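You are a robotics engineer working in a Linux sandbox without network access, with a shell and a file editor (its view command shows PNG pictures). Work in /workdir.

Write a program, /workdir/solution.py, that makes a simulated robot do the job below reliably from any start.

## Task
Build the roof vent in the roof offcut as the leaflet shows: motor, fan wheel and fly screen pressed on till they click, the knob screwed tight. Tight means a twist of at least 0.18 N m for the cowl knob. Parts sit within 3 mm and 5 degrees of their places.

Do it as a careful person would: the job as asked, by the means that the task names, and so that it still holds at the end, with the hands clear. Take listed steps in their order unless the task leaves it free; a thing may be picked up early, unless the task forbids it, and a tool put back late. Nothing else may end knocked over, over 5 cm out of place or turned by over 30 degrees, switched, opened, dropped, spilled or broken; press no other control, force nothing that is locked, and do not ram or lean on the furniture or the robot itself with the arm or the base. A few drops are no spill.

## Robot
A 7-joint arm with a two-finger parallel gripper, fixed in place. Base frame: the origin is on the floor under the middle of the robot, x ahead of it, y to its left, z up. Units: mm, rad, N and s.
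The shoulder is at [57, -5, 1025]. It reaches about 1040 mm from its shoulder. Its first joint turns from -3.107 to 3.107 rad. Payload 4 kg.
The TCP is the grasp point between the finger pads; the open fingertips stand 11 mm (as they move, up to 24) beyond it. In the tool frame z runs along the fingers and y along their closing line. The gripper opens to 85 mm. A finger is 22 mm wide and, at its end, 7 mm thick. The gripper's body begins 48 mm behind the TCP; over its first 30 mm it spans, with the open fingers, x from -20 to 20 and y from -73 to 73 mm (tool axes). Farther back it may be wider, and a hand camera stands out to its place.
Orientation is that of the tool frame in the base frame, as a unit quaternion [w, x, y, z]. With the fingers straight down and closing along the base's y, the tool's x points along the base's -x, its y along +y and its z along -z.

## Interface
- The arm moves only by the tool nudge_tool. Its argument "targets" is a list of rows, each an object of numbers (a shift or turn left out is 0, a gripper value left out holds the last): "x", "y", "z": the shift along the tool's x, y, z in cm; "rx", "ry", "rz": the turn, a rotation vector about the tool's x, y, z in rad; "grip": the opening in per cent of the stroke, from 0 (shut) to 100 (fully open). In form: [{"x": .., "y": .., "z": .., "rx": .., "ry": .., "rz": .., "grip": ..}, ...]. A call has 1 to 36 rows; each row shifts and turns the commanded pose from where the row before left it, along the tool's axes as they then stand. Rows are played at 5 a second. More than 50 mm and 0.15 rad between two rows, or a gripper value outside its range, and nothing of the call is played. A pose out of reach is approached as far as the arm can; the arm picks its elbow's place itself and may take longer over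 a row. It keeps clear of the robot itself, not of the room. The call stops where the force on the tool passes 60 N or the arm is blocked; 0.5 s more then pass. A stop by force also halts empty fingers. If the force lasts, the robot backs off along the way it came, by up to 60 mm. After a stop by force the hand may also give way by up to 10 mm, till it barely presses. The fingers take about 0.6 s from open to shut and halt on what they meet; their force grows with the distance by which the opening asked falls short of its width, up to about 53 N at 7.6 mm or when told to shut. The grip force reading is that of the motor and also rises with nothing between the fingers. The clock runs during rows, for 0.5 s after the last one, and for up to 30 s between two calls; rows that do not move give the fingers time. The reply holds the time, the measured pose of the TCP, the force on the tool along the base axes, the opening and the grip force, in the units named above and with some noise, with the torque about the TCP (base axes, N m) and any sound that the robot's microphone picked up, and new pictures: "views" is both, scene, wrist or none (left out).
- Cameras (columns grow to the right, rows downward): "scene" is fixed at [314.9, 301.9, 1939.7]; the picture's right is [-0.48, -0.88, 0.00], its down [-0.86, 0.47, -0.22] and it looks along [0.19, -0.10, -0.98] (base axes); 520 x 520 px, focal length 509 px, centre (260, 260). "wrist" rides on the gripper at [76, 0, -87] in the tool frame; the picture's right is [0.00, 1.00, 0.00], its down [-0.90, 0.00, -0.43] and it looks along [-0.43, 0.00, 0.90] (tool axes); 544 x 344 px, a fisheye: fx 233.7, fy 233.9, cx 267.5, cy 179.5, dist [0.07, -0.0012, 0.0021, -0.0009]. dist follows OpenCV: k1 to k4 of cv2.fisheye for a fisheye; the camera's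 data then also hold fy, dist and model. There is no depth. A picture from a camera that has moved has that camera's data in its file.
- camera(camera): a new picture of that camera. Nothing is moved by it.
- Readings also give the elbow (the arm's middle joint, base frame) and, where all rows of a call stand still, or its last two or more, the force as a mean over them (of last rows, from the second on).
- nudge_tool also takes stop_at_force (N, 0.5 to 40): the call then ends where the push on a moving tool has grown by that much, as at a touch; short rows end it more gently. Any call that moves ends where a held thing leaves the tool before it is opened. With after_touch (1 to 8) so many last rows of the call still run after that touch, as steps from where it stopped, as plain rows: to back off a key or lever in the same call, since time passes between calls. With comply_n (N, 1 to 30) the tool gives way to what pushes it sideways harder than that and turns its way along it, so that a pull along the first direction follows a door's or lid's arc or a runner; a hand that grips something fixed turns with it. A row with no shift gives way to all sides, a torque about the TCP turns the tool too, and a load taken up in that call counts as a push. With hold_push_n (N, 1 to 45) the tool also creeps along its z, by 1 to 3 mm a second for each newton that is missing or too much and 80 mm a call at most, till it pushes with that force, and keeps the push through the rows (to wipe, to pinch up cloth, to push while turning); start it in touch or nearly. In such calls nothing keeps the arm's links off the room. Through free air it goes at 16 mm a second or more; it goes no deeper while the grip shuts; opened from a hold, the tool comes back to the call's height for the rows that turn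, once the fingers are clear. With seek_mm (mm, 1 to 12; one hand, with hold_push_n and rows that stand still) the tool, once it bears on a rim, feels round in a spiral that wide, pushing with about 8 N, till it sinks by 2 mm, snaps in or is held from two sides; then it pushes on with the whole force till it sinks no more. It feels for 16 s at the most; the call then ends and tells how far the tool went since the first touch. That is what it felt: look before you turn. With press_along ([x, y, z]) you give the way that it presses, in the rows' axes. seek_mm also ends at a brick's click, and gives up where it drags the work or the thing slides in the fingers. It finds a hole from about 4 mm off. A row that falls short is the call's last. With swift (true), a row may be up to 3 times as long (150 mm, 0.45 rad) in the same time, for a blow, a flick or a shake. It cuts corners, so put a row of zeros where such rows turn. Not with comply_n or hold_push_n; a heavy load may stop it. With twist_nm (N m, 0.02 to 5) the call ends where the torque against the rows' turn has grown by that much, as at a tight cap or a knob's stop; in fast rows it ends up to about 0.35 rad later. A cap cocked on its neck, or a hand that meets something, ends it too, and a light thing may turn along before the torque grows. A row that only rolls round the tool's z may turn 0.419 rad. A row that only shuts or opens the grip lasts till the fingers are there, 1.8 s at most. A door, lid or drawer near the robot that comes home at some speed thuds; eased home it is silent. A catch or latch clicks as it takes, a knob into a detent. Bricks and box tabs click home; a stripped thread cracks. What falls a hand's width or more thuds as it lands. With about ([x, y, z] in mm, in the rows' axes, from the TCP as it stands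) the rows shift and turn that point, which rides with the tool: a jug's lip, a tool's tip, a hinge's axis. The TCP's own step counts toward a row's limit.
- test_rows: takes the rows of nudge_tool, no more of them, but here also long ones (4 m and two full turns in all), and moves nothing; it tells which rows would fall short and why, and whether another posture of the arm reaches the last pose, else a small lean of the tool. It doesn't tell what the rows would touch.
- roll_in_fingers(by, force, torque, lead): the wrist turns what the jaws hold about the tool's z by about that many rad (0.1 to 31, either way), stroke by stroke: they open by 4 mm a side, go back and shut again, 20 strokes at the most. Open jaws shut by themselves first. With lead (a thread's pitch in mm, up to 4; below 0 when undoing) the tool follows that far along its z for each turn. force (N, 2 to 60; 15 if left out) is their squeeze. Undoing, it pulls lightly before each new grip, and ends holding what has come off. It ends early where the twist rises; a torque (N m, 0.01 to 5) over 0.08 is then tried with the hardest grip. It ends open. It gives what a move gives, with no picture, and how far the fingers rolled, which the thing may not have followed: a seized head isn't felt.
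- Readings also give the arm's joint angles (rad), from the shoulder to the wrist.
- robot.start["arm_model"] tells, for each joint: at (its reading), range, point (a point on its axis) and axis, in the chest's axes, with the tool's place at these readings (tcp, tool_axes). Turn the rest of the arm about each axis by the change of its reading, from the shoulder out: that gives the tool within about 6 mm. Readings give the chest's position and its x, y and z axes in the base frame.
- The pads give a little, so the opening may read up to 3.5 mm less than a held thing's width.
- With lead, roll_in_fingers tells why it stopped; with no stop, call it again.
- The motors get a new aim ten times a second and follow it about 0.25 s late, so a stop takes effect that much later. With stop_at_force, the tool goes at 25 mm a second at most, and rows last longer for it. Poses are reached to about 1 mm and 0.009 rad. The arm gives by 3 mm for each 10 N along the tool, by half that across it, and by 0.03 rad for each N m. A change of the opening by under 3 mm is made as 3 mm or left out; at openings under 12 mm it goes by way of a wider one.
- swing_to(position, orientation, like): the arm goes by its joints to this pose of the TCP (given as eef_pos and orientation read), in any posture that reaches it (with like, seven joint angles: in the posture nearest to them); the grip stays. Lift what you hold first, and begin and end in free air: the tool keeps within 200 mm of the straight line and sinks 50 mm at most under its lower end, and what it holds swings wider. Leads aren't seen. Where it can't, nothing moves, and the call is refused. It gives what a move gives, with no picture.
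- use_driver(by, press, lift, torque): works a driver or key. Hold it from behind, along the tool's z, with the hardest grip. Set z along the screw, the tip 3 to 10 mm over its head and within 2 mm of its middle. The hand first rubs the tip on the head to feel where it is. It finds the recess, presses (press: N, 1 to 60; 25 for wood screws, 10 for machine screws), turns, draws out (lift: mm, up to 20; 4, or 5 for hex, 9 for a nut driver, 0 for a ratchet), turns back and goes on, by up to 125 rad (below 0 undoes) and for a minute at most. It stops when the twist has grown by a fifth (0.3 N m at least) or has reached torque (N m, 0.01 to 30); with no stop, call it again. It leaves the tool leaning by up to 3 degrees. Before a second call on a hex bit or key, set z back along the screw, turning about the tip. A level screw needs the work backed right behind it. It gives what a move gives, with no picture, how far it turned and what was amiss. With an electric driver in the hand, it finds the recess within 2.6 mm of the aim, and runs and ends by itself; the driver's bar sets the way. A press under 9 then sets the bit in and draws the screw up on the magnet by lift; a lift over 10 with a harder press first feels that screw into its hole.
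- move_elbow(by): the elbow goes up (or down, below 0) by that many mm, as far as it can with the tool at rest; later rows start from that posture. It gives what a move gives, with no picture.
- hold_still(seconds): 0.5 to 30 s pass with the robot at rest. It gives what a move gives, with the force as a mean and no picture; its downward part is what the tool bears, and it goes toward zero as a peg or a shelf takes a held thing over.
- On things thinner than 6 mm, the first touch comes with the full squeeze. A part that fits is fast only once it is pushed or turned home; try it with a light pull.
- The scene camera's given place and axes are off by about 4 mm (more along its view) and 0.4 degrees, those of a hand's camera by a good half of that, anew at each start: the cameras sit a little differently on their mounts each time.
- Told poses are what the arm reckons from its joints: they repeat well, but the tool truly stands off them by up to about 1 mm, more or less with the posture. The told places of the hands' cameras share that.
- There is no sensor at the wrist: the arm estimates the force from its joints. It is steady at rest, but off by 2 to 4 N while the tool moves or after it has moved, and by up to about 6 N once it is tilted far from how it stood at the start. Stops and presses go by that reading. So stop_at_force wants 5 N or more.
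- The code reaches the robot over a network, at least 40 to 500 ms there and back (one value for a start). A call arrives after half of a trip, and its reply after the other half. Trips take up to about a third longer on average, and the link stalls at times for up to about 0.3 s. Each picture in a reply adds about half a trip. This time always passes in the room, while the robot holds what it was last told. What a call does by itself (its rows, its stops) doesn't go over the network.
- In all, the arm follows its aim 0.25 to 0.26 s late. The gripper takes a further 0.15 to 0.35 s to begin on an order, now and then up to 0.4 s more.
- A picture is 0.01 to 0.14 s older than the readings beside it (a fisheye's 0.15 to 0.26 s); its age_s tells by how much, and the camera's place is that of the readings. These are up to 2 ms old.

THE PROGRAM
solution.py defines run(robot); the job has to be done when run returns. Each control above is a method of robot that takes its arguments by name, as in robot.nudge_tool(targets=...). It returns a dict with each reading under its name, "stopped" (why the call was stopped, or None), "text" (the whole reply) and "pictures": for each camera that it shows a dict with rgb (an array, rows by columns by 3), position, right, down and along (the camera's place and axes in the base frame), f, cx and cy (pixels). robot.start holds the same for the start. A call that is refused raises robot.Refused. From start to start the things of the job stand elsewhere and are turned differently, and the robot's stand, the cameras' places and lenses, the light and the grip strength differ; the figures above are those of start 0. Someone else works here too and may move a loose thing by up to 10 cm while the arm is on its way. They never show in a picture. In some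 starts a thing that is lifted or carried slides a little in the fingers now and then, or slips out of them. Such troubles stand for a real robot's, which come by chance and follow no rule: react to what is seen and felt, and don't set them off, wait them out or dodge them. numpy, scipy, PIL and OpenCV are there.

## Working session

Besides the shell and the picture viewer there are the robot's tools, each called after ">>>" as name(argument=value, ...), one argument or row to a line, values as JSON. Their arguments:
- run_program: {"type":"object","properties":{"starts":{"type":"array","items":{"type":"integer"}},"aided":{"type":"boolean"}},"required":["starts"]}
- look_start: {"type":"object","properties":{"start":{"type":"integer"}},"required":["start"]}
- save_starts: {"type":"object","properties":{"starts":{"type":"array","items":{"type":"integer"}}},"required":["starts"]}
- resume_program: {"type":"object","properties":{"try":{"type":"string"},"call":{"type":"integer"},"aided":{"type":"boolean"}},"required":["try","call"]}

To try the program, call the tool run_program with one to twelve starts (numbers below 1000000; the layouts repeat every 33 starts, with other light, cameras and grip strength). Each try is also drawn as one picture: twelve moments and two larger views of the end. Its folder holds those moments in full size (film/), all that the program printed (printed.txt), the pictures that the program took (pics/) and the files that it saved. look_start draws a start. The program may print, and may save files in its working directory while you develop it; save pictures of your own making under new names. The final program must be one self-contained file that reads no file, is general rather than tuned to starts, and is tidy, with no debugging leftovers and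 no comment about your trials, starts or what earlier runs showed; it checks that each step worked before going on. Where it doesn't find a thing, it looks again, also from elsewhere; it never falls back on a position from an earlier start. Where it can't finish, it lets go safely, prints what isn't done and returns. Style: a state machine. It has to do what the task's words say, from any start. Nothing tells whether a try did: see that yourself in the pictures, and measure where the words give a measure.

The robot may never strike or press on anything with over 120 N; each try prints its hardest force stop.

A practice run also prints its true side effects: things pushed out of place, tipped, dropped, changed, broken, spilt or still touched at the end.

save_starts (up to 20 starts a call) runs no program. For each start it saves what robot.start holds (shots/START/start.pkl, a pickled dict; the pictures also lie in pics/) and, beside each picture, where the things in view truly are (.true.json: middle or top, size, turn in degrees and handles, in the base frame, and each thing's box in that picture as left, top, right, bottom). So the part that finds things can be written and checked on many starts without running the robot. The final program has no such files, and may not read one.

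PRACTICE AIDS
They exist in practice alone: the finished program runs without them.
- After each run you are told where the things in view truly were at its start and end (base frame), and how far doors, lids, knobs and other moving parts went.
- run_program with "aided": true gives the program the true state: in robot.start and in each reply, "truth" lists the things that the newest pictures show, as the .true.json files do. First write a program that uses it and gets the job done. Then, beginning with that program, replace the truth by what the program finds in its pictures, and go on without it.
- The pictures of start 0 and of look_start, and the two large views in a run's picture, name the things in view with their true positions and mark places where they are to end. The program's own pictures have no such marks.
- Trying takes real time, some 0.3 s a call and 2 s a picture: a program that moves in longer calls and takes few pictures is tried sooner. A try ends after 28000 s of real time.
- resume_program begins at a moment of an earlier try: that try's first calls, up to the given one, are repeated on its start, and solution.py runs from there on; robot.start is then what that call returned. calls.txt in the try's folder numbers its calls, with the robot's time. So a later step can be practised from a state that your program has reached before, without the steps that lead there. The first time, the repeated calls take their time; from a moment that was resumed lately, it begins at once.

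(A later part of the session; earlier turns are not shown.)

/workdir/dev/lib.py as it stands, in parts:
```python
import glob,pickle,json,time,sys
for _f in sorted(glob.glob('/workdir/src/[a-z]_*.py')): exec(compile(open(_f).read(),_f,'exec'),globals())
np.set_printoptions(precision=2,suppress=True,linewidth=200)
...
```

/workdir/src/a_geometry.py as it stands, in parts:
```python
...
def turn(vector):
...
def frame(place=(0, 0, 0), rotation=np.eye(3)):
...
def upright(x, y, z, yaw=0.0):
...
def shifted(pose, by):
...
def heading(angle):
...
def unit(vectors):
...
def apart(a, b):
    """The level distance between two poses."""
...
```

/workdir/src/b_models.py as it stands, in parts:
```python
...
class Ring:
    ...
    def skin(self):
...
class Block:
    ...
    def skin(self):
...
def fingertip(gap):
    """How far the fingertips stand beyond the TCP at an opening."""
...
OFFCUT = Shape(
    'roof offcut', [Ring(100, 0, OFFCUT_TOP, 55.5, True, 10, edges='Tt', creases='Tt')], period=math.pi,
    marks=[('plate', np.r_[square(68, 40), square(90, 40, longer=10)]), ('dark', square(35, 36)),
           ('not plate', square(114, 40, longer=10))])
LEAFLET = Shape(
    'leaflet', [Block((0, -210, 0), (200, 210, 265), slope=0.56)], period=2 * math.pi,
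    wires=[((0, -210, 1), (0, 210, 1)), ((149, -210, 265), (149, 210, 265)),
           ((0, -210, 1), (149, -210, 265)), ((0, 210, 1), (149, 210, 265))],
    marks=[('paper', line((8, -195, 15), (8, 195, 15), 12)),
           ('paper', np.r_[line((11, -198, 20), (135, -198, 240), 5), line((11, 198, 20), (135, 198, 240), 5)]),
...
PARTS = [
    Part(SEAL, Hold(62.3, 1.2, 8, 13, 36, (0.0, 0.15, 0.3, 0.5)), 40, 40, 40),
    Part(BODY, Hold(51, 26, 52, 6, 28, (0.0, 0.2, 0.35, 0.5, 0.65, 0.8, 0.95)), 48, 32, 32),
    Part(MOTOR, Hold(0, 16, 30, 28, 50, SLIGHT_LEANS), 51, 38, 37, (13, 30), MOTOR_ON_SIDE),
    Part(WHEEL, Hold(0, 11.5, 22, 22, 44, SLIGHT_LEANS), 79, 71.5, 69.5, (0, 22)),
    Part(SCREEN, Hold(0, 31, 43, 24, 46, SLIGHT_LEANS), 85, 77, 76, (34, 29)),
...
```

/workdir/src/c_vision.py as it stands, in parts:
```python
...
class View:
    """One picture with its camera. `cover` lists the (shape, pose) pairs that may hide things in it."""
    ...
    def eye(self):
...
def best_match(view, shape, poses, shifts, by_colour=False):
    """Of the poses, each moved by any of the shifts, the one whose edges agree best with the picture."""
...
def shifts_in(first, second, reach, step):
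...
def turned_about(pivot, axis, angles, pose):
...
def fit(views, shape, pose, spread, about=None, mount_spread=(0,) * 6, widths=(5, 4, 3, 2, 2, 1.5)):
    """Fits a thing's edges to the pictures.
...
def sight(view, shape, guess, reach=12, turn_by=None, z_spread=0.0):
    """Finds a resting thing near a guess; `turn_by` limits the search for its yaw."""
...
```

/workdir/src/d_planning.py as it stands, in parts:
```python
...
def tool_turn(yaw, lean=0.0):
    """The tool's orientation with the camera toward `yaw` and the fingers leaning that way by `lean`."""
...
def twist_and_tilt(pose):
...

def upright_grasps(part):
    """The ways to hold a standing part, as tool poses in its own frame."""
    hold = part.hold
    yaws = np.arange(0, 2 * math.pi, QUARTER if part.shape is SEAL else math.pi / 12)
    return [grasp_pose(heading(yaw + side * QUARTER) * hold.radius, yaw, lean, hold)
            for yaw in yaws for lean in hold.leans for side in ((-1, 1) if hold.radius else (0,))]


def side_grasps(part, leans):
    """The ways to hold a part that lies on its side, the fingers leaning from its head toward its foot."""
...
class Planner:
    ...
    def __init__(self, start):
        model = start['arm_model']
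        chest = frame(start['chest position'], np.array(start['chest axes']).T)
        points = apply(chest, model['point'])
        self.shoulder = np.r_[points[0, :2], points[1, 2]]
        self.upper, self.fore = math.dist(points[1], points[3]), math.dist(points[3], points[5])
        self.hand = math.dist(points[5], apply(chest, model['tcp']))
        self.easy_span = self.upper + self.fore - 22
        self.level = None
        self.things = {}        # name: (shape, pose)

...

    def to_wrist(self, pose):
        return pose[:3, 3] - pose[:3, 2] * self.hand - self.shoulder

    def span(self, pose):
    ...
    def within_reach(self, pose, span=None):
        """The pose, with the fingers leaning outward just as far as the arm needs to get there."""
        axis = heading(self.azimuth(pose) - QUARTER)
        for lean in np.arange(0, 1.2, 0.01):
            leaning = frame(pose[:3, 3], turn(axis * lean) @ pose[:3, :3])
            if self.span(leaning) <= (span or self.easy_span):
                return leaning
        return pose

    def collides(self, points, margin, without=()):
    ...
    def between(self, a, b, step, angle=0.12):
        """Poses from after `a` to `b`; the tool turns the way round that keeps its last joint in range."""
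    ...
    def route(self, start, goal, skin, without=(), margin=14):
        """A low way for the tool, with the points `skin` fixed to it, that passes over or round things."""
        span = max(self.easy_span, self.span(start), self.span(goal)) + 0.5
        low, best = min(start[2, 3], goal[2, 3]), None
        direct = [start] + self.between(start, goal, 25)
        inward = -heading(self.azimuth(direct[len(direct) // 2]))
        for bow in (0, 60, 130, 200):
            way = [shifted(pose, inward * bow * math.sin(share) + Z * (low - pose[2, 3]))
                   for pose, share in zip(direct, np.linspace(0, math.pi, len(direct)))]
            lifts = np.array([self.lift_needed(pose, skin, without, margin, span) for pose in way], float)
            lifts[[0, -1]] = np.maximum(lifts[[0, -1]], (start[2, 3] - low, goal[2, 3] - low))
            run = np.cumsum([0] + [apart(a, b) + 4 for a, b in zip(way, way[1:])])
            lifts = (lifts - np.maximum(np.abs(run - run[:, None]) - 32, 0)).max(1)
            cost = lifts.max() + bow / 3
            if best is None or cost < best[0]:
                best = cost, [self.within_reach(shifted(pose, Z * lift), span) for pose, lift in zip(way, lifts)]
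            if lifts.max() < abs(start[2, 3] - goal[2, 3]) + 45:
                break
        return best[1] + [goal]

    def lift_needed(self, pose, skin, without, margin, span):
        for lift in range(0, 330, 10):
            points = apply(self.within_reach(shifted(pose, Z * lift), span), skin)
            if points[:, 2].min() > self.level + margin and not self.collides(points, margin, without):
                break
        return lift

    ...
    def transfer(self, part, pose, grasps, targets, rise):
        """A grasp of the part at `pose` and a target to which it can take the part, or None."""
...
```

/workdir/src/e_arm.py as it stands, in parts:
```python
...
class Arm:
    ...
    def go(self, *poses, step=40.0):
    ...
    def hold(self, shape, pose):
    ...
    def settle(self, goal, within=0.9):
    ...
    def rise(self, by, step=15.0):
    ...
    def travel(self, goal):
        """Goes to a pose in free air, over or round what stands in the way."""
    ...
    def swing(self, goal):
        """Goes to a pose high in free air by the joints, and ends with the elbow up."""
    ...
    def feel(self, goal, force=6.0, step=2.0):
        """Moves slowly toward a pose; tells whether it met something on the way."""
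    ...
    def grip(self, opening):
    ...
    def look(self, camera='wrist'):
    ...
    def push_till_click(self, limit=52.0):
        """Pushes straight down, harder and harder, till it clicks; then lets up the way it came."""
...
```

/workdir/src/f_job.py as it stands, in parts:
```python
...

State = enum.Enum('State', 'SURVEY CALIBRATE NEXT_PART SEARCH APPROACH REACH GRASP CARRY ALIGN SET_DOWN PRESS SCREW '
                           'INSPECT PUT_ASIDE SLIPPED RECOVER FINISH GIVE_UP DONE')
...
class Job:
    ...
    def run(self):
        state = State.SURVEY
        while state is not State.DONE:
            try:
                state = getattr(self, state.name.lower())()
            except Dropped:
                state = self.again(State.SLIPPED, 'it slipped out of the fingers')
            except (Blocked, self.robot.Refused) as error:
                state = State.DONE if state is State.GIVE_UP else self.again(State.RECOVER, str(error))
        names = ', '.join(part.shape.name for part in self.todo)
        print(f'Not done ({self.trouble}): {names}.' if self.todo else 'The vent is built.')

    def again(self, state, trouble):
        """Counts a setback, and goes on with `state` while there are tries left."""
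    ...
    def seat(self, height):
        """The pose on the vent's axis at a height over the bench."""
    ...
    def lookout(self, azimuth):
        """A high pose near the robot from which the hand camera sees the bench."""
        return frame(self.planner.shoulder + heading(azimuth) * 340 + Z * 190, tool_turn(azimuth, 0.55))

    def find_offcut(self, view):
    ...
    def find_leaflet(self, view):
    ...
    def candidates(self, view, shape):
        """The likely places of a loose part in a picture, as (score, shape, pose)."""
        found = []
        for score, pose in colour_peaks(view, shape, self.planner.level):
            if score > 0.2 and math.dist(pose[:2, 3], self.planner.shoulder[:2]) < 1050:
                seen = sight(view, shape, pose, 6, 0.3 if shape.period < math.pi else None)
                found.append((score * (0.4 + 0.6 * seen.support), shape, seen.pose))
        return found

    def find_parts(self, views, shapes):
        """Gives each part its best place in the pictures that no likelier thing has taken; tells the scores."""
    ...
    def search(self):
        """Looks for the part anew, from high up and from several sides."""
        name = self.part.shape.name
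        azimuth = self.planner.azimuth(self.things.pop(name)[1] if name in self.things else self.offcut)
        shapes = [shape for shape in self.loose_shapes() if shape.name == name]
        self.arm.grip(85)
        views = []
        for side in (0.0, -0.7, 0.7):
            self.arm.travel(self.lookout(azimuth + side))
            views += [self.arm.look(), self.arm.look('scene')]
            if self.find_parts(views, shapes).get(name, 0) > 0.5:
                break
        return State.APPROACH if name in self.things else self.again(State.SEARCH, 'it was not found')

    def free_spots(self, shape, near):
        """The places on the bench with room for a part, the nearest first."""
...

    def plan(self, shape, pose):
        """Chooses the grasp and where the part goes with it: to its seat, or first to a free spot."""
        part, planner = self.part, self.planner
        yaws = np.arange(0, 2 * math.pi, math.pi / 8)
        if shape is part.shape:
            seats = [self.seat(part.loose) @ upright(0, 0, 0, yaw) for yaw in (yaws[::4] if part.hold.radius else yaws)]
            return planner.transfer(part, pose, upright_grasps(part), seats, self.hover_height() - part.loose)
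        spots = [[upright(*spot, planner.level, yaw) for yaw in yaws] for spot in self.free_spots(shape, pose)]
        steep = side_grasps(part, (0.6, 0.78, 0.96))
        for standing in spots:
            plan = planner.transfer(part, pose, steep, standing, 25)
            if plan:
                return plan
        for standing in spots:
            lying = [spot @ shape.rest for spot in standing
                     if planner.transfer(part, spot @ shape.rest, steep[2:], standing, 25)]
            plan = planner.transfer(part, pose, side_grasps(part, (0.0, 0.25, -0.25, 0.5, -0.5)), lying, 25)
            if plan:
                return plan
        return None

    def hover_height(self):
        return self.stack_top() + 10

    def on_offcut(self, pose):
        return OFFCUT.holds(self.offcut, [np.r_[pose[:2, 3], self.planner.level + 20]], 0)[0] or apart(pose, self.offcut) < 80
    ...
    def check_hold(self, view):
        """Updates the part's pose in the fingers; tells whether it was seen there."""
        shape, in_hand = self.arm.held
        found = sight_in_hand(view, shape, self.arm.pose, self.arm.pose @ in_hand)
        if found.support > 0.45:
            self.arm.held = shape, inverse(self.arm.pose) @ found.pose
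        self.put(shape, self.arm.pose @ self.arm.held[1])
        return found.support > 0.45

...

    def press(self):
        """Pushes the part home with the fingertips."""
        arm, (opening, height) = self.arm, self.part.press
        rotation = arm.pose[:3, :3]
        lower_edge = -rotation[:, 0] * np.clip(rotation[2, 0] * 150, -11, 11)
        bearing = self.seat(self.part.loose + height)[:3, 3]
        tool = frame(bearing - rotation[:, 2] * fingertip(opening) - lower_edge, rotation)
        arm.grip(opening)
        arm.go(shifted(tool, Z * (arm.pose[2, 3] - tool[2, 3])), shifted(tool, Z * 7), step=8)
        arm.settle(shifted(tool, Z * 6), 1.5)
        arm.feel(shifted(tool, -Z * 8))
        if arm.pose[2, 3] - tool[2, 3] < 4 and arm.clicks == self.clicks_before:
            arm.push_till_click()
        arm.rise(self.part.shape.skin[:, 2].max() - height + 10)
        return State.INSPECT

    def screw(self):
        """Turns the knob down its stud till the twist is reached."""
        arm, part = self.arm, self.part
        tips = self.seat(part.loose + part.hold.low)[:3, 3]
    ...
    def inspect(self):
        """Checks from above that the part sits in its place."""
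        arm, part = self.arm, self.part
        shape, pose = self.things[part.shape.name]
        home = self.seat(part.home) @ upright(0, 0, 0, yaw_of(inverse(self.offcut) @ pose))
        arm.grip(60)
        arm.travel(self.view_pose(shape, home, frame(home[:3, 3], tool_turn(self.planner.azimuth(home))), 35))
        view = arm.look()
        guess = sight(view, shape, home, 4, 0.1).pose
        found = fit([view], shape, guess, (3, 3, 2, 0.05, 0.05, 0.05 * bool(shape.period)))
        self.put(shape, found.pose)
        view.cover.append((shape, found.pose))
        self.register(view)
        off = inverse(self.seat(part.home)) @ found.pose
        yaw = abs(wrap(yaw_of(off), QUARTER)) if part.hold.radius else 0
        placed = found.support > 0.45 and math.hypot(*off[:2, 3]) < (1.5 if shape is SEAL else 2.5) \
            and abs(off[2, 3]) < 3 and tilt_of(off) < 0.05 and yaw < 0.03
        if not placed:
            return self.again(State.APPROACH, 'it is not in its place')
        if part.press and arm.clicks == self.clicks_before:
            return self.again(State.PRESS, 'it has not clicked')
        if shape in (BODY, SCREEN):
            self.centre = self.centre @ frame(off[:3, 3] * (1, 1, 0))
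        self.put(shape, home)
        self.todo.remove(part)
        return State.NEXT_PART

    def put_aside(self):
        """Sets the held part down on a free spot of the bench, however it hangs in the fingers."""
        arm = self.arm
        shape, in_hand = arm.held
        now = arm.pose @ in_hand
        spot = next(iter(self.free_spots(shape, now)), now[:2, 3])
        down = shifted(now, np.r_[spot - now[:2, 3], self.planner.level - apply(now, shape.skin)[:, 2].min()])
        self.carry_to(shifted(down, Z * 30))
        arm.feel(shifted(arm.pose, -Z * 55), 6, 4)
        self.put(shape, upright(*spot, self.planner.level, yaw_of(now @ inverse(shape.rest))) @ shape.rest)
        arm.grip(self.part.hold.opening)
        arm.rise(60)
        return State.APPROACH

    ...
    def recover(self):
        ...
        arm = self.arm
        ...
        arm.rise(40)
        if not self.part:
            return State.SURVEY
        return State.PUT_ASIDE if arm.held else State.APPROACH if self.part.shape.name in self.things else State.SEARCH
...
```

View /tmp/a.png

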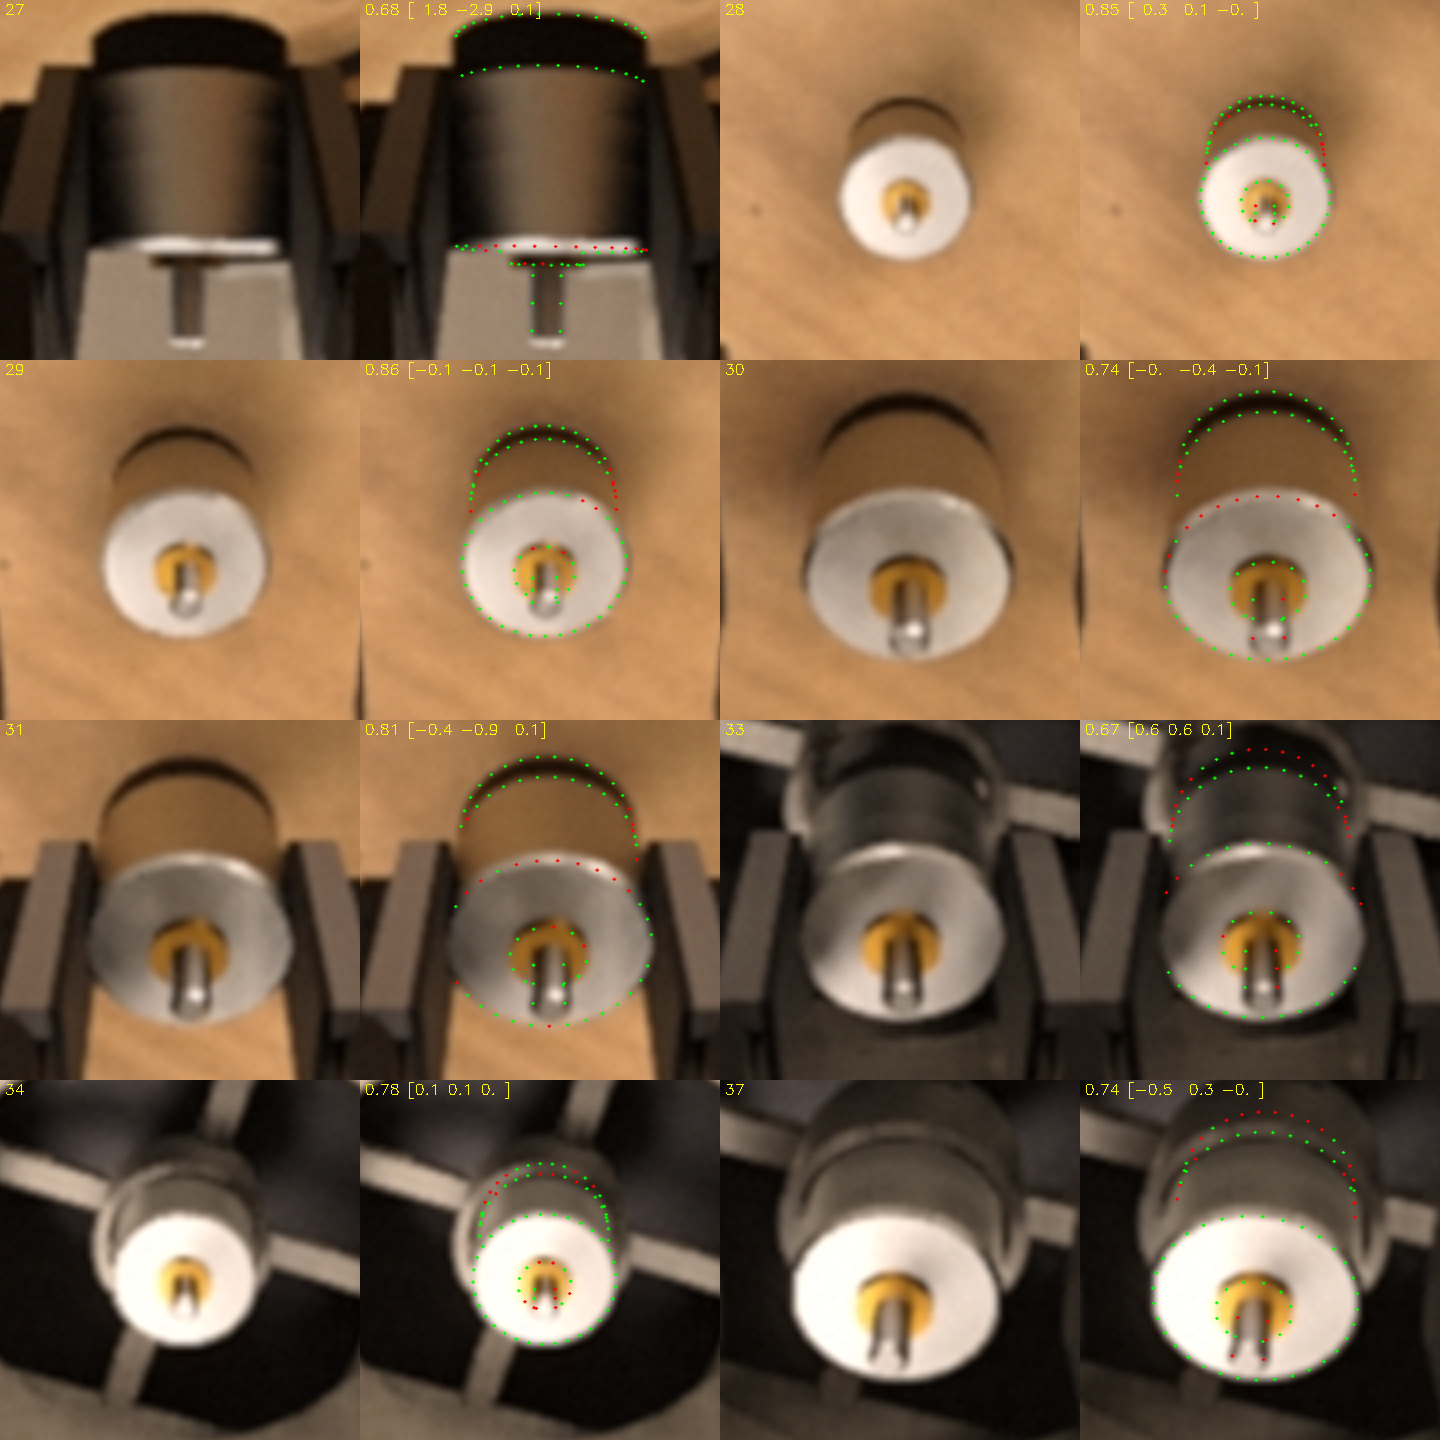

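```bash
cd /workdir; cat > dev/ed.py <<'E'
def sub(path, a, b, n=1):
    s=open(path).read(); assert s.count(a)>=1,(path,a); open(path,'w').write(s.replace(a,b,n))
def method(path, name, text, indent='    '):
    """replace a def (up to the next def/class/comment line of same or lower indent)"""
    import re
    s=open(path).read(); i=s.index(f'\n{indent}def {name}(')+1
    m=re.search(r'\n\n+(?=( {0,%d})(def |class |# --|@))'%len(indent), s[i:]); j=i+m.start() if m else len(s.rstrip('\n'))
    open(path,'w').write(s[:i]+text.strip('\n')+s[j:])
G,M,V,P,A,J=['/workdir/src/'+n for n in ('a_geometry.py','b_models.py','c_vision.py','d_planning.py','e_arm.py','f_job.py')]
E
python3 - <<'E'
exec(open('/workdir/dev/ed.py').read())
method(V,'sight_in_hand','''
def plainest(sightings):
    """The first sighting, unless a later one, which assumes more, fits the picture clearly better."""
    return functools.reduce(lambda best, other: other if other.support > best.support + 0.13 else best, sightings)


def sight_in_hand(view, shape, tool, guess):
    """Finds the held part, which can slide and swing between the pads."""
    pads, spin = tool @ frame(Z * 16), 0.08 * bool(shape.period)
    kept = fit([view], shape, guess, (1, 0.7, 0, 0, 0, spin), pads, widths=(3, 2, 1.5))
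    if kept.support > 0.87:
        return kept
    poses = turned_about(pads, Y, np.arange(-0.3, 0.31, 0.04), guess)
    far = best_match(view, shape, poses, shifts_in(tool[:3, 0], tool[:3, 2], 10.5, 1.5))
    return plainest([kept] + [fit([view], shape, pose, (2.5, 0.7, 2.5, 0.03, 0.05, spin), pads, widths=(4, 3, 2, 2, 1.5))
                              for pose in (guess, far)])
''','')
sub(P,"""        for lean in np.arange(0, 1.2, 0.01):
            leaning = frame(pose[:3, 3], turn(axis * lean) @ pose[:3, :3])
            if self.span(leaning) <= (span or self.easy_span):
                return leaning
        return pose
""","""        for lean in np.arange(0, 1.1, 0.01):
            leaning = frame(pose[:3, 3], turn(axis * lean) @ pose[:3, :3])
            excess = self.span(leaning) - (span or self.easy_span)
            if excess <= 0:
                return leaning
        return shifted(leaning, -unit(self.to_wrist(leaning)) * excess)
""")
sub(P,"""            way = [shifted(pose, inward * bow * math.sin(share) + Z * (low - pose[2, 3]))
""","""            way = [self.kept_out(shifted(pose, inward * bow * math.sin(share) + Z * (low - pose[2, 3])), nearest)
""")
sub(P,"""        direct = [start] + self.between(start, goal, 25)
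""","""        nearest = min(430, self.distance(start), self.distance(goal))
        direct = [start] + self.between(start, goal, 25)
""")
sub(P,"""    def to_wrist(self, pose):""","""    def distance(self, pose):
        return math.dist(pose[:2, 3], self.shoulder[:2])

    def kept_out(self, pose, distance):
        \"\"\"The pose, moved out from the robot if it is nearer than `distance`.\"\"\"
        return shifted(pose, heading(self.azimuth(pose)) * max(0, distance - self.distance(pose)))

    def to_wrist(self, pose):""")
sub(J,"heading(azimuth) * 340 + Z * 190, tool_turn(azimuth, 0.55))","heading(azimuth) * 470 + Z * 150, tool_turn(azimuth, 0.3))")
sub(J,"math.dist(pose[:2, 3], self.planner.shoulder[:2]) < 1050","self.planner.distance(pose) < 990")
method(J,'survey','''
    def unwind(self):
        """Brings the arm into its working posture, high over the bench's edge and with the elbow up."""
        arm, azimuth = self.arm, self.planner.azimuth(self.arm.pose)
        arm.grip(85)
        arm.rise(self.lookout(azimuth)[2, 3] - arm.pose[2, 3], 40)
        for side in (0.0, -0.3, 0.3, -0.6):
            with contextlib.suppress(self.robot.Refused):
                arm.swing(self.lookout(azimuth + side))
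                break
        return State.SURVEY

    def survey(self):
        """Finds the offcut, the leaflet and the parts, with the arm in one place after another."""
        scene = View(self.robot.start['pictures']['scene'])
        middle = scene.eye + scene.camera[:3, 2] * (scene.eye[2] - self.planner.shoulder[2] + 150) / -scene.camera[2, 2]
        ahead = self.planner.azimuth(frame(middle))
        first = math.copysign(0.8, self.planner.azimuth(self.arm.pose) - ahead)
        views = [scene]
        for side in (first, 0.0, -first, -1.6 * first, 1.6 * first):
            self.arm.travel(self.lookout(ahead + side))
            views += [self.arm.look('scene'), self.arm.look()]
            for view in views[-2:] + views[:1]:
                if OFFCUT.name not in self.things:
                    self.find_offcut(view)
                if OFFCUT.name in self.things and LEAFLET.name not in self.things:
                    self.find_leaflet(view)
            if LEAFLET.name in self.things:
                scores = self.find_parts(views, [part.on_side or part.shape for part in PARTS])
                if sum(score > 0.5 for score in scores.values()) == len(PARTS):
                    break
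        if LEAFLET.name not in self.things:
            self.trouble = 'the offcut and the leaflet were not both found'
            return State.GIVE_UP
        return State.CALIBRATE
''')
sub(J,"'SURVEY CALIBRATE","'UNWIND SURVEY CALIBRATE")
sub(J,"state = State.SURVEY\n","state = State.UNWIND\n")
sub(J,"""        if not self.part:
            return State.SURVEY""","""        if not self.part:
            return State.UNWIND""")
sub(P,"""points[:, 2].min() > self.level + margin and""","""points[:, 2].min() > self.level + margin and""")
sub(P,"self.level = None\n","self.level = -math.inf  # the bench's height, once it is known\n")
sub(J,"""            if self.find_parts(views, shapes).get(name, 0) > 0.5:
                break
        return State.APPROACH if name in self.things else self.again(State.SEARCH, 'it was not found')
""","""            score = self.find_parts(views, shapes).get(name, 0)
            if score > 0.5:
                break
        return State.APPROACH if score > 0.3 else self.again(State.SEARCH, 'it was not found')
""")
method(J,'plan','''
    def plan(self, shape, pose):
        """Chooses the grasp and where the part goes with it: to its seat, or first to a free spot."""
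        part, planner = self.part, self.planner
        yaws = np.arange(0, 2 * math.pi, math.pi / 8)
        spots = [[upright(*spot, planner.level, yaw) for yaw in yaws] for spot in self.free_spots(shape, pose)]

        def ways():
            if shape is part.shape:
                seats = [self.seat(part.loose) @ upright(0, 0, 0, yaw) for yaw in yaws[::4 if part.hold.radius else 1]]
                yield upright_grasps(part, part.hold.leans), seats, self.hover_height() - part.loose
                for standing in spots:
                    if planner.transfer(part, standing[0], upright_grasps(part, (0.0,)), seats, 25):
                        yield upright_grasps(part, np.arange(0, 1, 0.16)), standing, 25
                return
            steep = side_grasps(part, (0.6, 0.78, 0.96))
            for standing in spots:
                yield steep, standing, 25
            for standing in spots:
                yield side_grasps(part, (0.0, 0.25, -0.25, 0.5, -0.5)), [
                    spot @ shape.rest for spot in standing
                    if planner.transfer(part, spot @ shape.rest, steep[2:], standing, 25)], 25

        return next(filter(None, (planner.transfer(part, pose, *way) for way in ways())), None)
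''')
sub(P,"def upright_grasps(part):","def upright_grasps(part, leans):")
sub(P,"for lean in hold.leans for side","for lean in leans for side")
method(J,'press','''
    def press(self):
        """Pushes the part home with the fingertips."""
        arm, (opening, height) = self.arm, self.part.press
        bearing = self.seat(self.part.loose + height)[:3, 3]
        clear = self.part.shape.skin[:, 2].max() - height + 12
        above = frame(bearing + Z * (fingertip(opening) + clear), tool_turn(twist_and_tilt(arm.pose)[0]))
        rotation = self.planner.within_reach(above, self.planner.easy_span + 12)[:3, :3]
        lower_edge = -rotation[:, 0] * np.clip(rotation[2, 0] * 150, -11, 11)
        tool = frame(bearing - rotation[:, 2] * fingertip(opening) - lower_edge, rotation)
        arm.grip(opening)
        arm.go(shifted(tool, Z * clear), shifted(tool, Z * 7), step=10)
        arm.settle(shifted(tool, Z * 6), 1.5)
        arm.feel(shifted(tool, -Z * 8))
        if arm.pose[2, 3] - tool[2, 3] < 4 and arm.clicks == self.clicks_before:
            arm.push_till_click()
        arm.rise(clear)
        return State.INSPECT
''')
sub(J,"""        guess = sight(view, shape, home, 4, 0.1).pose
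        found = fit([view], shape, guess, (3, 3, 2, 0.05, 0.05, 0.05 * bool(shape.period)))
""","""        level = sight(view, shape, home, 4, 0.1 if part.hold.radius else None)
        found = plainest([level, fit([view], shape, level.pose, (3, 3, 2, 0.05, 0.05, 0.05 * bool(shape.period)))])
""")
sub(J,"""        now = arm.pose @ in_hand
        if arm.gap > 2:
""","""        now = arm.pose @ in_hand
        if apart(now, self.offcut) < 10:
            arm.grip(self.part.hold.opening)
            arm.rise(40)
            return State.INSPECT
        if arm.gap > 2:
""")
E
dev/build.sh
```

```text
1433 solution.py
```

>>> run_program(
  starts=[0,2,3],
  aided=true,
)

```text
start 0: the program ran to its end; ended at 580 s after 259 calls; force stops 0; side effects: none; picture: runs/015_start0/film.png
truly, at the start (base frame, mm): square seal middle [538.0, 534.0, 854.0], turned -139.0 degrees; vent body middle [730.0, 446.0, 876.0], turned -4.0 degrees; vent cowl middle [700.0, -50.0, 870.0], turned -90.0 degrees; fan motor middle [500.0, 353.0, 864.0], turned -106.0 degrees; fan wheel middle [492.0, 48.0, 861.0], turned -179.0 degrees; fly screen middle [464.0, -100.0, 886.0], turned 158.0 degrees; cowl knob middle [670.0, -170.0, 859.0], turned 87.0 degrees
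truly, at the end (base frame, mm): vent body middle [665.0, 200.0, 908.0], turned 1.0 degrees; vent cowl middle [665.0, 199.0, 967.0], turned -67.0 degrees; cowl knob middle [665.0, 200.0, 997.0], turned 104.0 degrees; roof offcut middle [665.0, 200.0, 870.0], turned -90.0 degrees
, -1.4] gap 43.9 q[0.4, 0.9, 0.5, 0.6, -0.4, 1.7, 0.1]  
      [250] t442 roll_  {'by': 16, 'force': 20, 'torque': 0.3, 'lead': 1.0} p[663.9, 199.5, 1015.7] F[0.3, -0.7, -0.8] gap 47.6 q[0.4, 0.9, 0.5, 0.6, -0.4, 1.7, -2.8]  ['mean force: [0.32, -0.76, -0.83]', 'fingers rolled: 15.533', 'strokes: 6']
      [251] t503 roll_  {'by': 16, 'force': 20, 'torque': 0.3, 'lead': 1.0} p[665.7, 200.4, 1014.9] F[-0.8, 0.6, -0.1] gap 47.6 q[0.4, 0.9, 0.4, 0.6, -0.3, 1.7, -2.7]  ['mean force: [-1.16, 0.85, -0.14]', 'fingers rolled: 12.392', 'strokes: 5']
      [252] t570 roll_  {'by': 16, 'force': 20, 'torque': 0.3, 'lead': 1.0} p[664.9, 200.3, 1015.5] F[-1.0, 0.1, -1.6] gap 47.6 q[0.3, 0.9, -0.0, 0.6, 0.0, 1.7, -0.1] the twist at the wrist rose to the torque asked for ['mean force: [-1.17, 0.13, -1.72]', 'fingers rolled: 9.634', 'strokes: 6', 'stopped: the twist at the wrist rose to the torque asked for']
screwed 3.1000000000000227 True
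      [253] t571 nudge 1 g60  p[664.9, 200.2, 1015.5] F[-1.0, 0.0, -1.7] gap 59.5 q[0.3, 0.9, -0.0, 0.6, 0.0, 1.7, -0.1]  ['mean force: [-1.07, 0.08, -1.7]']
      [254] t572 nudge 3  p[664.7, 200.0, 1045.4] F[-0.8, -1.0, -0.2] gap 59.5 q[0.3, 0.9, -0.0, 0.4, 0.0, 1.8, -0.1]  
    cpu 0.2
== inspect cowl knob t572 call 254
      [255] t573 nudge 1 g60  p[664.7, 199.9, 1045.5] F[-0.9, -1.1, -0.3] gap 59.5 q[0.3, 0.9, -0.0, 0.4, 0.0, 1.8, -0.1]  ['mean force: [-0.95, -1.07, -0.29]']
      [256] t575 nudge 4  p[663.3, 201.0, 1062.8] F[-0.2, -0.6, -0.8] gap 59.5 q[0.3, 0.9, -0.0, 0.4, 0.0, 1.8, -0.0]  ['mean force: [-0.25, -0.57, -0.81]']
      [257] picture v060 wrist
    fit cowl knob sup 0.88/50 c[664.4 200.7 995.1] yaw 22.4 tilt 0.0 | true [665.0, 200.0, 997.0] yaw 104.0 tilt 0 err [-0.6  0.7 -1.9]
    fit cowl knob sup 0.88/50 c[663.8 200.5 994. ] yaw 22.4 tilt 0.8 | true [665.0, 200.0, 997.0] yaw 104.0 tilt 0 err [-1.2  0.5 -3. ]
    fit roof offcut sup 0.97/38 c[663.9 200.6 869.6] yaw -0.0 tilt 0.0 | true [665.0, 200.0, 870.0] yaw -90.0 tilt 0 err [-1.1  0.6 -0.4]
    cpu 0.2
== next_part cowl knob t575 call 257
    cpu 0.0
== finish cowl knob t575 call 257
      [258] t576 nudge 1 g85  p[663.3, 201.0, 1062.6] F[-0.2, -0.6, -0.9] gap 85.3 q[0.3, 0.9, -0.0, 0.4, 0.0, 1.8, -0.0]  ['mean force: [-0.27, -0.62, -0.81]']
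      [259] t580 nudge 12  p[505.8, 148.7, 1174.2] F[-1.6, -0.3, 0.0] gap 85.3 q[0.3, 0.2, -0.1, 1.3, 0.0, 1.4, -0.0]  ['mean force: [-1.57, -0.35, -0.12]']
    cpu 0.0
The vent is built.
END t 579.5 calls 259 pictures 60

start 2: the program ran to its end; ended at 610 s after 248 calls; force stops 0; side effects: none; picture: runs/015_start2/film.png
truly, at the start (base frame, mm): square seal middle [529.0, 380.0, 854.0], turned 152.0 degrees; vent body middle [749.0, 499.0, 876.0], turned -122.0 degrees; vent cowl middle [642.0, -102.0, 870.0], turned 89.0 degrees; fan motor middle [481.0, 43.0, 864.0], turned 73.0 degrees; fan wheel middle [463.0, 148.0, 861.0], turned 8.0 degrees; fly screen middle [505.0, -276.0, 886.0], turned 178.0 degrees; cowl knob middle [502.0, -43.0, 859.0], turned 140.0 degrees; roof offcut middle [665.0, 150.0, 870.0], turned -90.0 degrees
truly, at the end (base frame, mm): vent body middle [664.0, 151.0, 908.0], turned 180.0 degrees; vent cowl middle [642.0, -102.0, 870.0], turned 89.0 degrees; fan motor middle [672.0, 153.0, 915.0], turned -157.0 degrees; fan wheel middle [463.0, 148.0, 861.0], turned 8.0 degrees; fly screen middle [505.0, -276.0, 886.0], turned 178.0 degrees; cowl knob middle [502.0, -43.0, 859.0], turned 140.0 degrees; roof offcut middle [665.0, 150.0, 870.0], turned -90.0 degrees; vent leaflet middle [896.0, 169.0, 983.0], turned -90.0 degrees
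t ["stopped in row 9: the force on the tool changed by as much as was asked; the commanded pose now lies on the row's line, as far along as the tool got"]
      [239] t578 nudge 6 {'stop_at_force': 9} p[651.8, 146.9, 930.2] F[0.3, 0.5, 2.0] gap 27.8 q[0.4, 0.5, 0.2, 1.8, -0.2, 0.2, 0.2] stopped in row 6: the force on the tool changed by as much as was asked; the commanded pose now lies on the row's line, as far along as the tool got ["stopped in row 6: the force on the tool changed by as much as was asked; the commanded pose now lies on the row's line, as far along as the tool got"]
      [240] t596 nudge 5 {'hold_push_n': 10, 'seek_mm': 4} p[653.6, 149.4, 929.6] F[2.3, -8.7, 9.6] gap 27.8 q[0.4, 0.5, 0.1, 1.8, -0.2, 0.2, 0.2]  ['mean force: [1.41, 0.42, 7.63]', 'the tool went since the first touch: [2.0, 2.4, -0.7]']
      [241] t597 nudge 5 {'hold_push_n': 2} p[652.4, 150.5, 930.8] F[3.5, -6.8, 4.2] gap 27.8 q[0.4, 0.5, 0.2, 1.8, -0.2, 0.2, 0.2]  ['mean force: [4.37, -7.23, 4.35]']
      [242] t599 nudge 5  p[649.0, 156.9, 945.3] F[-1.4, -0.6, -3.0] gap 27.8 q[0.4, 0.5, 0.2, 1.8, -0.2, 0.2, 0.2]  
fan motor: it did not go down onto its seat
    cpu 0.1
== give_up fan motor t599 call 242
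== put_aside fan motor t599 call 242
      [243] t601 nudge 6  p[653.0, 148.2, 928.9] F[0.5, 2.4, 11.0] gap 27.8 q[0.3, 0.5, 0.1, 1.9, -0.2, 0.1, 0.2]  
      [244] t602 nudge 14 {'stop_at_force': 6} p[653.7, 148.3, 928.3] F[-1.3, 0.4, 0.4] gap 27.8 q[0.3, 0.5, 0.1, 1.9, -0.2, 0.1, 0.2] stopped in row 1: the force on the tool changed by as much as was asked; the commanded pose now lies on the row's line, as far along as the tool got ["stopped in row 1: the force on the tool changed by as much as was asked; the commanded pose now lies on the row's line, as far along as the tool got"]
      [245] t604 nudge 1 g50  p[653.6, 148.3, 928.3] F[-1.5, 0.1, 0.1] gap 50.3 q[0.3, 0.5, 0.1, 1.9, -0.2, 0.1, 0.2]  ['mean force: [-1.34, 0.17, 0.16]']
      [246] t606 nudge 5  p[653.1, 148.0, 988.5] F[0.0, 1.4, -1.8] gap 50.3 q[0.4, 0.4, 0.2, 1.8, -0.2, 0.3, 0.2]  
    cpu 0.0
      [247] t607 nudge 1 g55  p[653.1, 147.9, 988.4] F[0.0, 1.4, -1.9] gap 55.5 q[0.4, 0.4, 0.2, 1.8, -0.2, 0.3, 0.2]  ['mean force: [0.0, 1.37, -1.85]']
      [248] t609 nudge 7  p[653.3, 148.1, 1068.8] F[-1.1, 0.8, -1.2] gap 55.5 q[0.4, 0.3, 0.3, 1.6, -0.1, 0.6, 0.1]  
    cpu 0.0
Not done (it did not go down onto its seat): fan motor, fan wheel, fly screen, vent cowl, cowl knob.
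END t 609.4 calls 248 pictures 57

start 3: the program ran to its end; ended at 1094 s after 436 calls; force stops 0; side effects: none; picture: runs/015_start3/film.png
truly, at the start (base frame, mm): square seal middle [548.0, 403.0, 854.0], turned -162.0 degrees; vent body middle [853.0, 505.0, 876.0], turned 125.0 degrees; vent cowl middle [739.0, -147.0, 870.0], turned -82.0 degrees; fan motor middle [690.0, 339.0, 864.0], turned -34.0 degrees; fan wheel middle [498.0, 167.0, 861.0], turned 112.0 degrees; fly screen middle [551.0, -111.0, 886.0], turned -87.0 degrees; cowl knob middle [497.0, -209.0, 859.0], turned 129.0 degrees
truly, at the end (base frame, mm): square seal middle [718.0, 94.0, 894.0], turned -175.0 degrees; vent body middle [728.0, 94.0, 920.0], turned 94.0 degrees; vent cowl middle [723.0, 92.0, 979.0], turned -53.0 degrees; cowl knob middle [721.0, 93.0, 1009.0], turned -95.0 degrees; van curtain middle [680.0, 899.0, 851.0], its own corners [[517.0, 1109.0, 851.0], [517.0, 705.0, 851.0], [835.0, 697.0, 851.0], [834.0, 1099.0, 851.0]], 100% lying open
gap 85.1 q[0.1, 0.2, -0.2, 1.3, 0.0, 1.4, -0.0]  ['mean force: [0.81, 0.65, 1.94]']
      [427] picture v109 wrist
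      [428] picture v110 scene
      [429] t1080 nudge 28  p[19.1, 467.3, 1172.1] F[0.6, -1.2, 1.8] gap 85.1 q[1.0, 0.2, -0.8, 1.3, 0.2, 1.4, -0.2]  ['mean force: [0.0, -1.02, 1.77]']
      [430] picture v111 wrist
      [431] picture v112 scene
    thing roof offcut c[715.  150.9 870.1] yaw -0.1 tilt 0.0
    thing leaflet c[861.8 155.9 983.5] yaw -0.3 tilt 0.0
    thing vent cowl c[715.9 151.5 966.6] yaw 22.1 tilt 0.0 | true [723.0, 92.0, 979.0] yaw -53.0 tilt 5 err [ -7.1  59.5 -12.4]
    thing fly screen c[715.1 151.1 962.1] yaw 22.5 tilt 0.0 | true [724.0, 94.0, 974.0] yaw -61.0 tilt 5 err [ -8.9  57.1 -11.9]
    thing square seal c[714.9 151.  893.8] yaw -0.1 tilt 0.0 | true [718.0, 94.0, 894.0] yaw -175.0 tilt 0 err [-3.1 57.  -0.2]
    thing vent body c[714.9 150.8 907.9] yaw -0.2 tilt 0.0 | true [728.0, 94.0, 920.0] yaw 94.0 tilt 5 err [-13.1  56.8 -12.1]
    thing fan wheel c[715.1 151.1 930.6] yaw 45.3 tilt 0.0
    thing fan motor c[715.  151.2 908.1] yaw -0.2 tilt 0.0
    thing cowl knob c[387.  710.2 858.6] yaw 0.0 tilt 0.0 | true [721.0, 93.0, 1009.0] yaw -95.0 tilt 5 err [-334.   617.2 -150.4]
    cpu 1.3
== approach cowl knob t1080 call 431
      [432] t1084 nudge 1 g54  p[19.3, 467.2, 1172.1] F[0.5, -1.4, 1.9] gap 54.3 q[1.0, 0.2, -0.8, 1.3, 0.2, 1.4, -0.2]  ['mean force: [0.61, -1.29, 1.85]']
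      [433] t1089 nudge 23  p[387.5, 708.9, 945.4] F[0.0, 0.6, 0.2] gap 54.3 q[1.1, 1.1, -0.5, 0.4, 0.5, 1.4, -0.1]  ['mean force: [0.53, 0.89, 0.49]']
      [434] picture v113 wrist
    fit cowl knob sup 0.04/50 c[391.1 722.1 858.6] yaw 0.0 tilt 0.0 | true [721.0, 93.0, 1009.0] yaw -95.0 tilt 5 err [-329.9  629.1 -150.4]
    fit cowl knob sup 0.00/0 c[486.  586.  858.6] yaw 0.0 tilt 0.0 | true [721.0, 93.0, 1009.0] yaw -95.0 tilt 5 err [-235.   493.  -150.4]
    fit cowl knob sup 0.00/0 c[555.  424.  858.6] yaw 0.0 tilt 0.0 | true [721.0, 93.0, 1009.0] yaw -95.0 tilt 5 err [-166.   331.  -150.4]
cowl knob: it is not where it was
    cpu 0.2
== give_up cowl knob t1089 call 434
      [435] t1091 nudge 1 g55  p[387.5, 708.9, 945.4] F[0.1, 0.6, 0.3] gap 54.3 q[1.1, 1.1, -0.5, 0.4, 0.5, 1.4, -0.1]  ['mean force: [0.05, 0.66, 0.28]']
      [436] t1094 nudge 7  p[387.2, 708.7, 1025.8] F[0.2, -0.1, 0.7] gap 54.3 q[1.1, 1.0, -0.5, 0.3, 0.4, 1.4, -0.1]  
    cpu 0.0
Not done (it is not where it was): cowl knob.
END t 1093.7 calls 436 pictures 113
```

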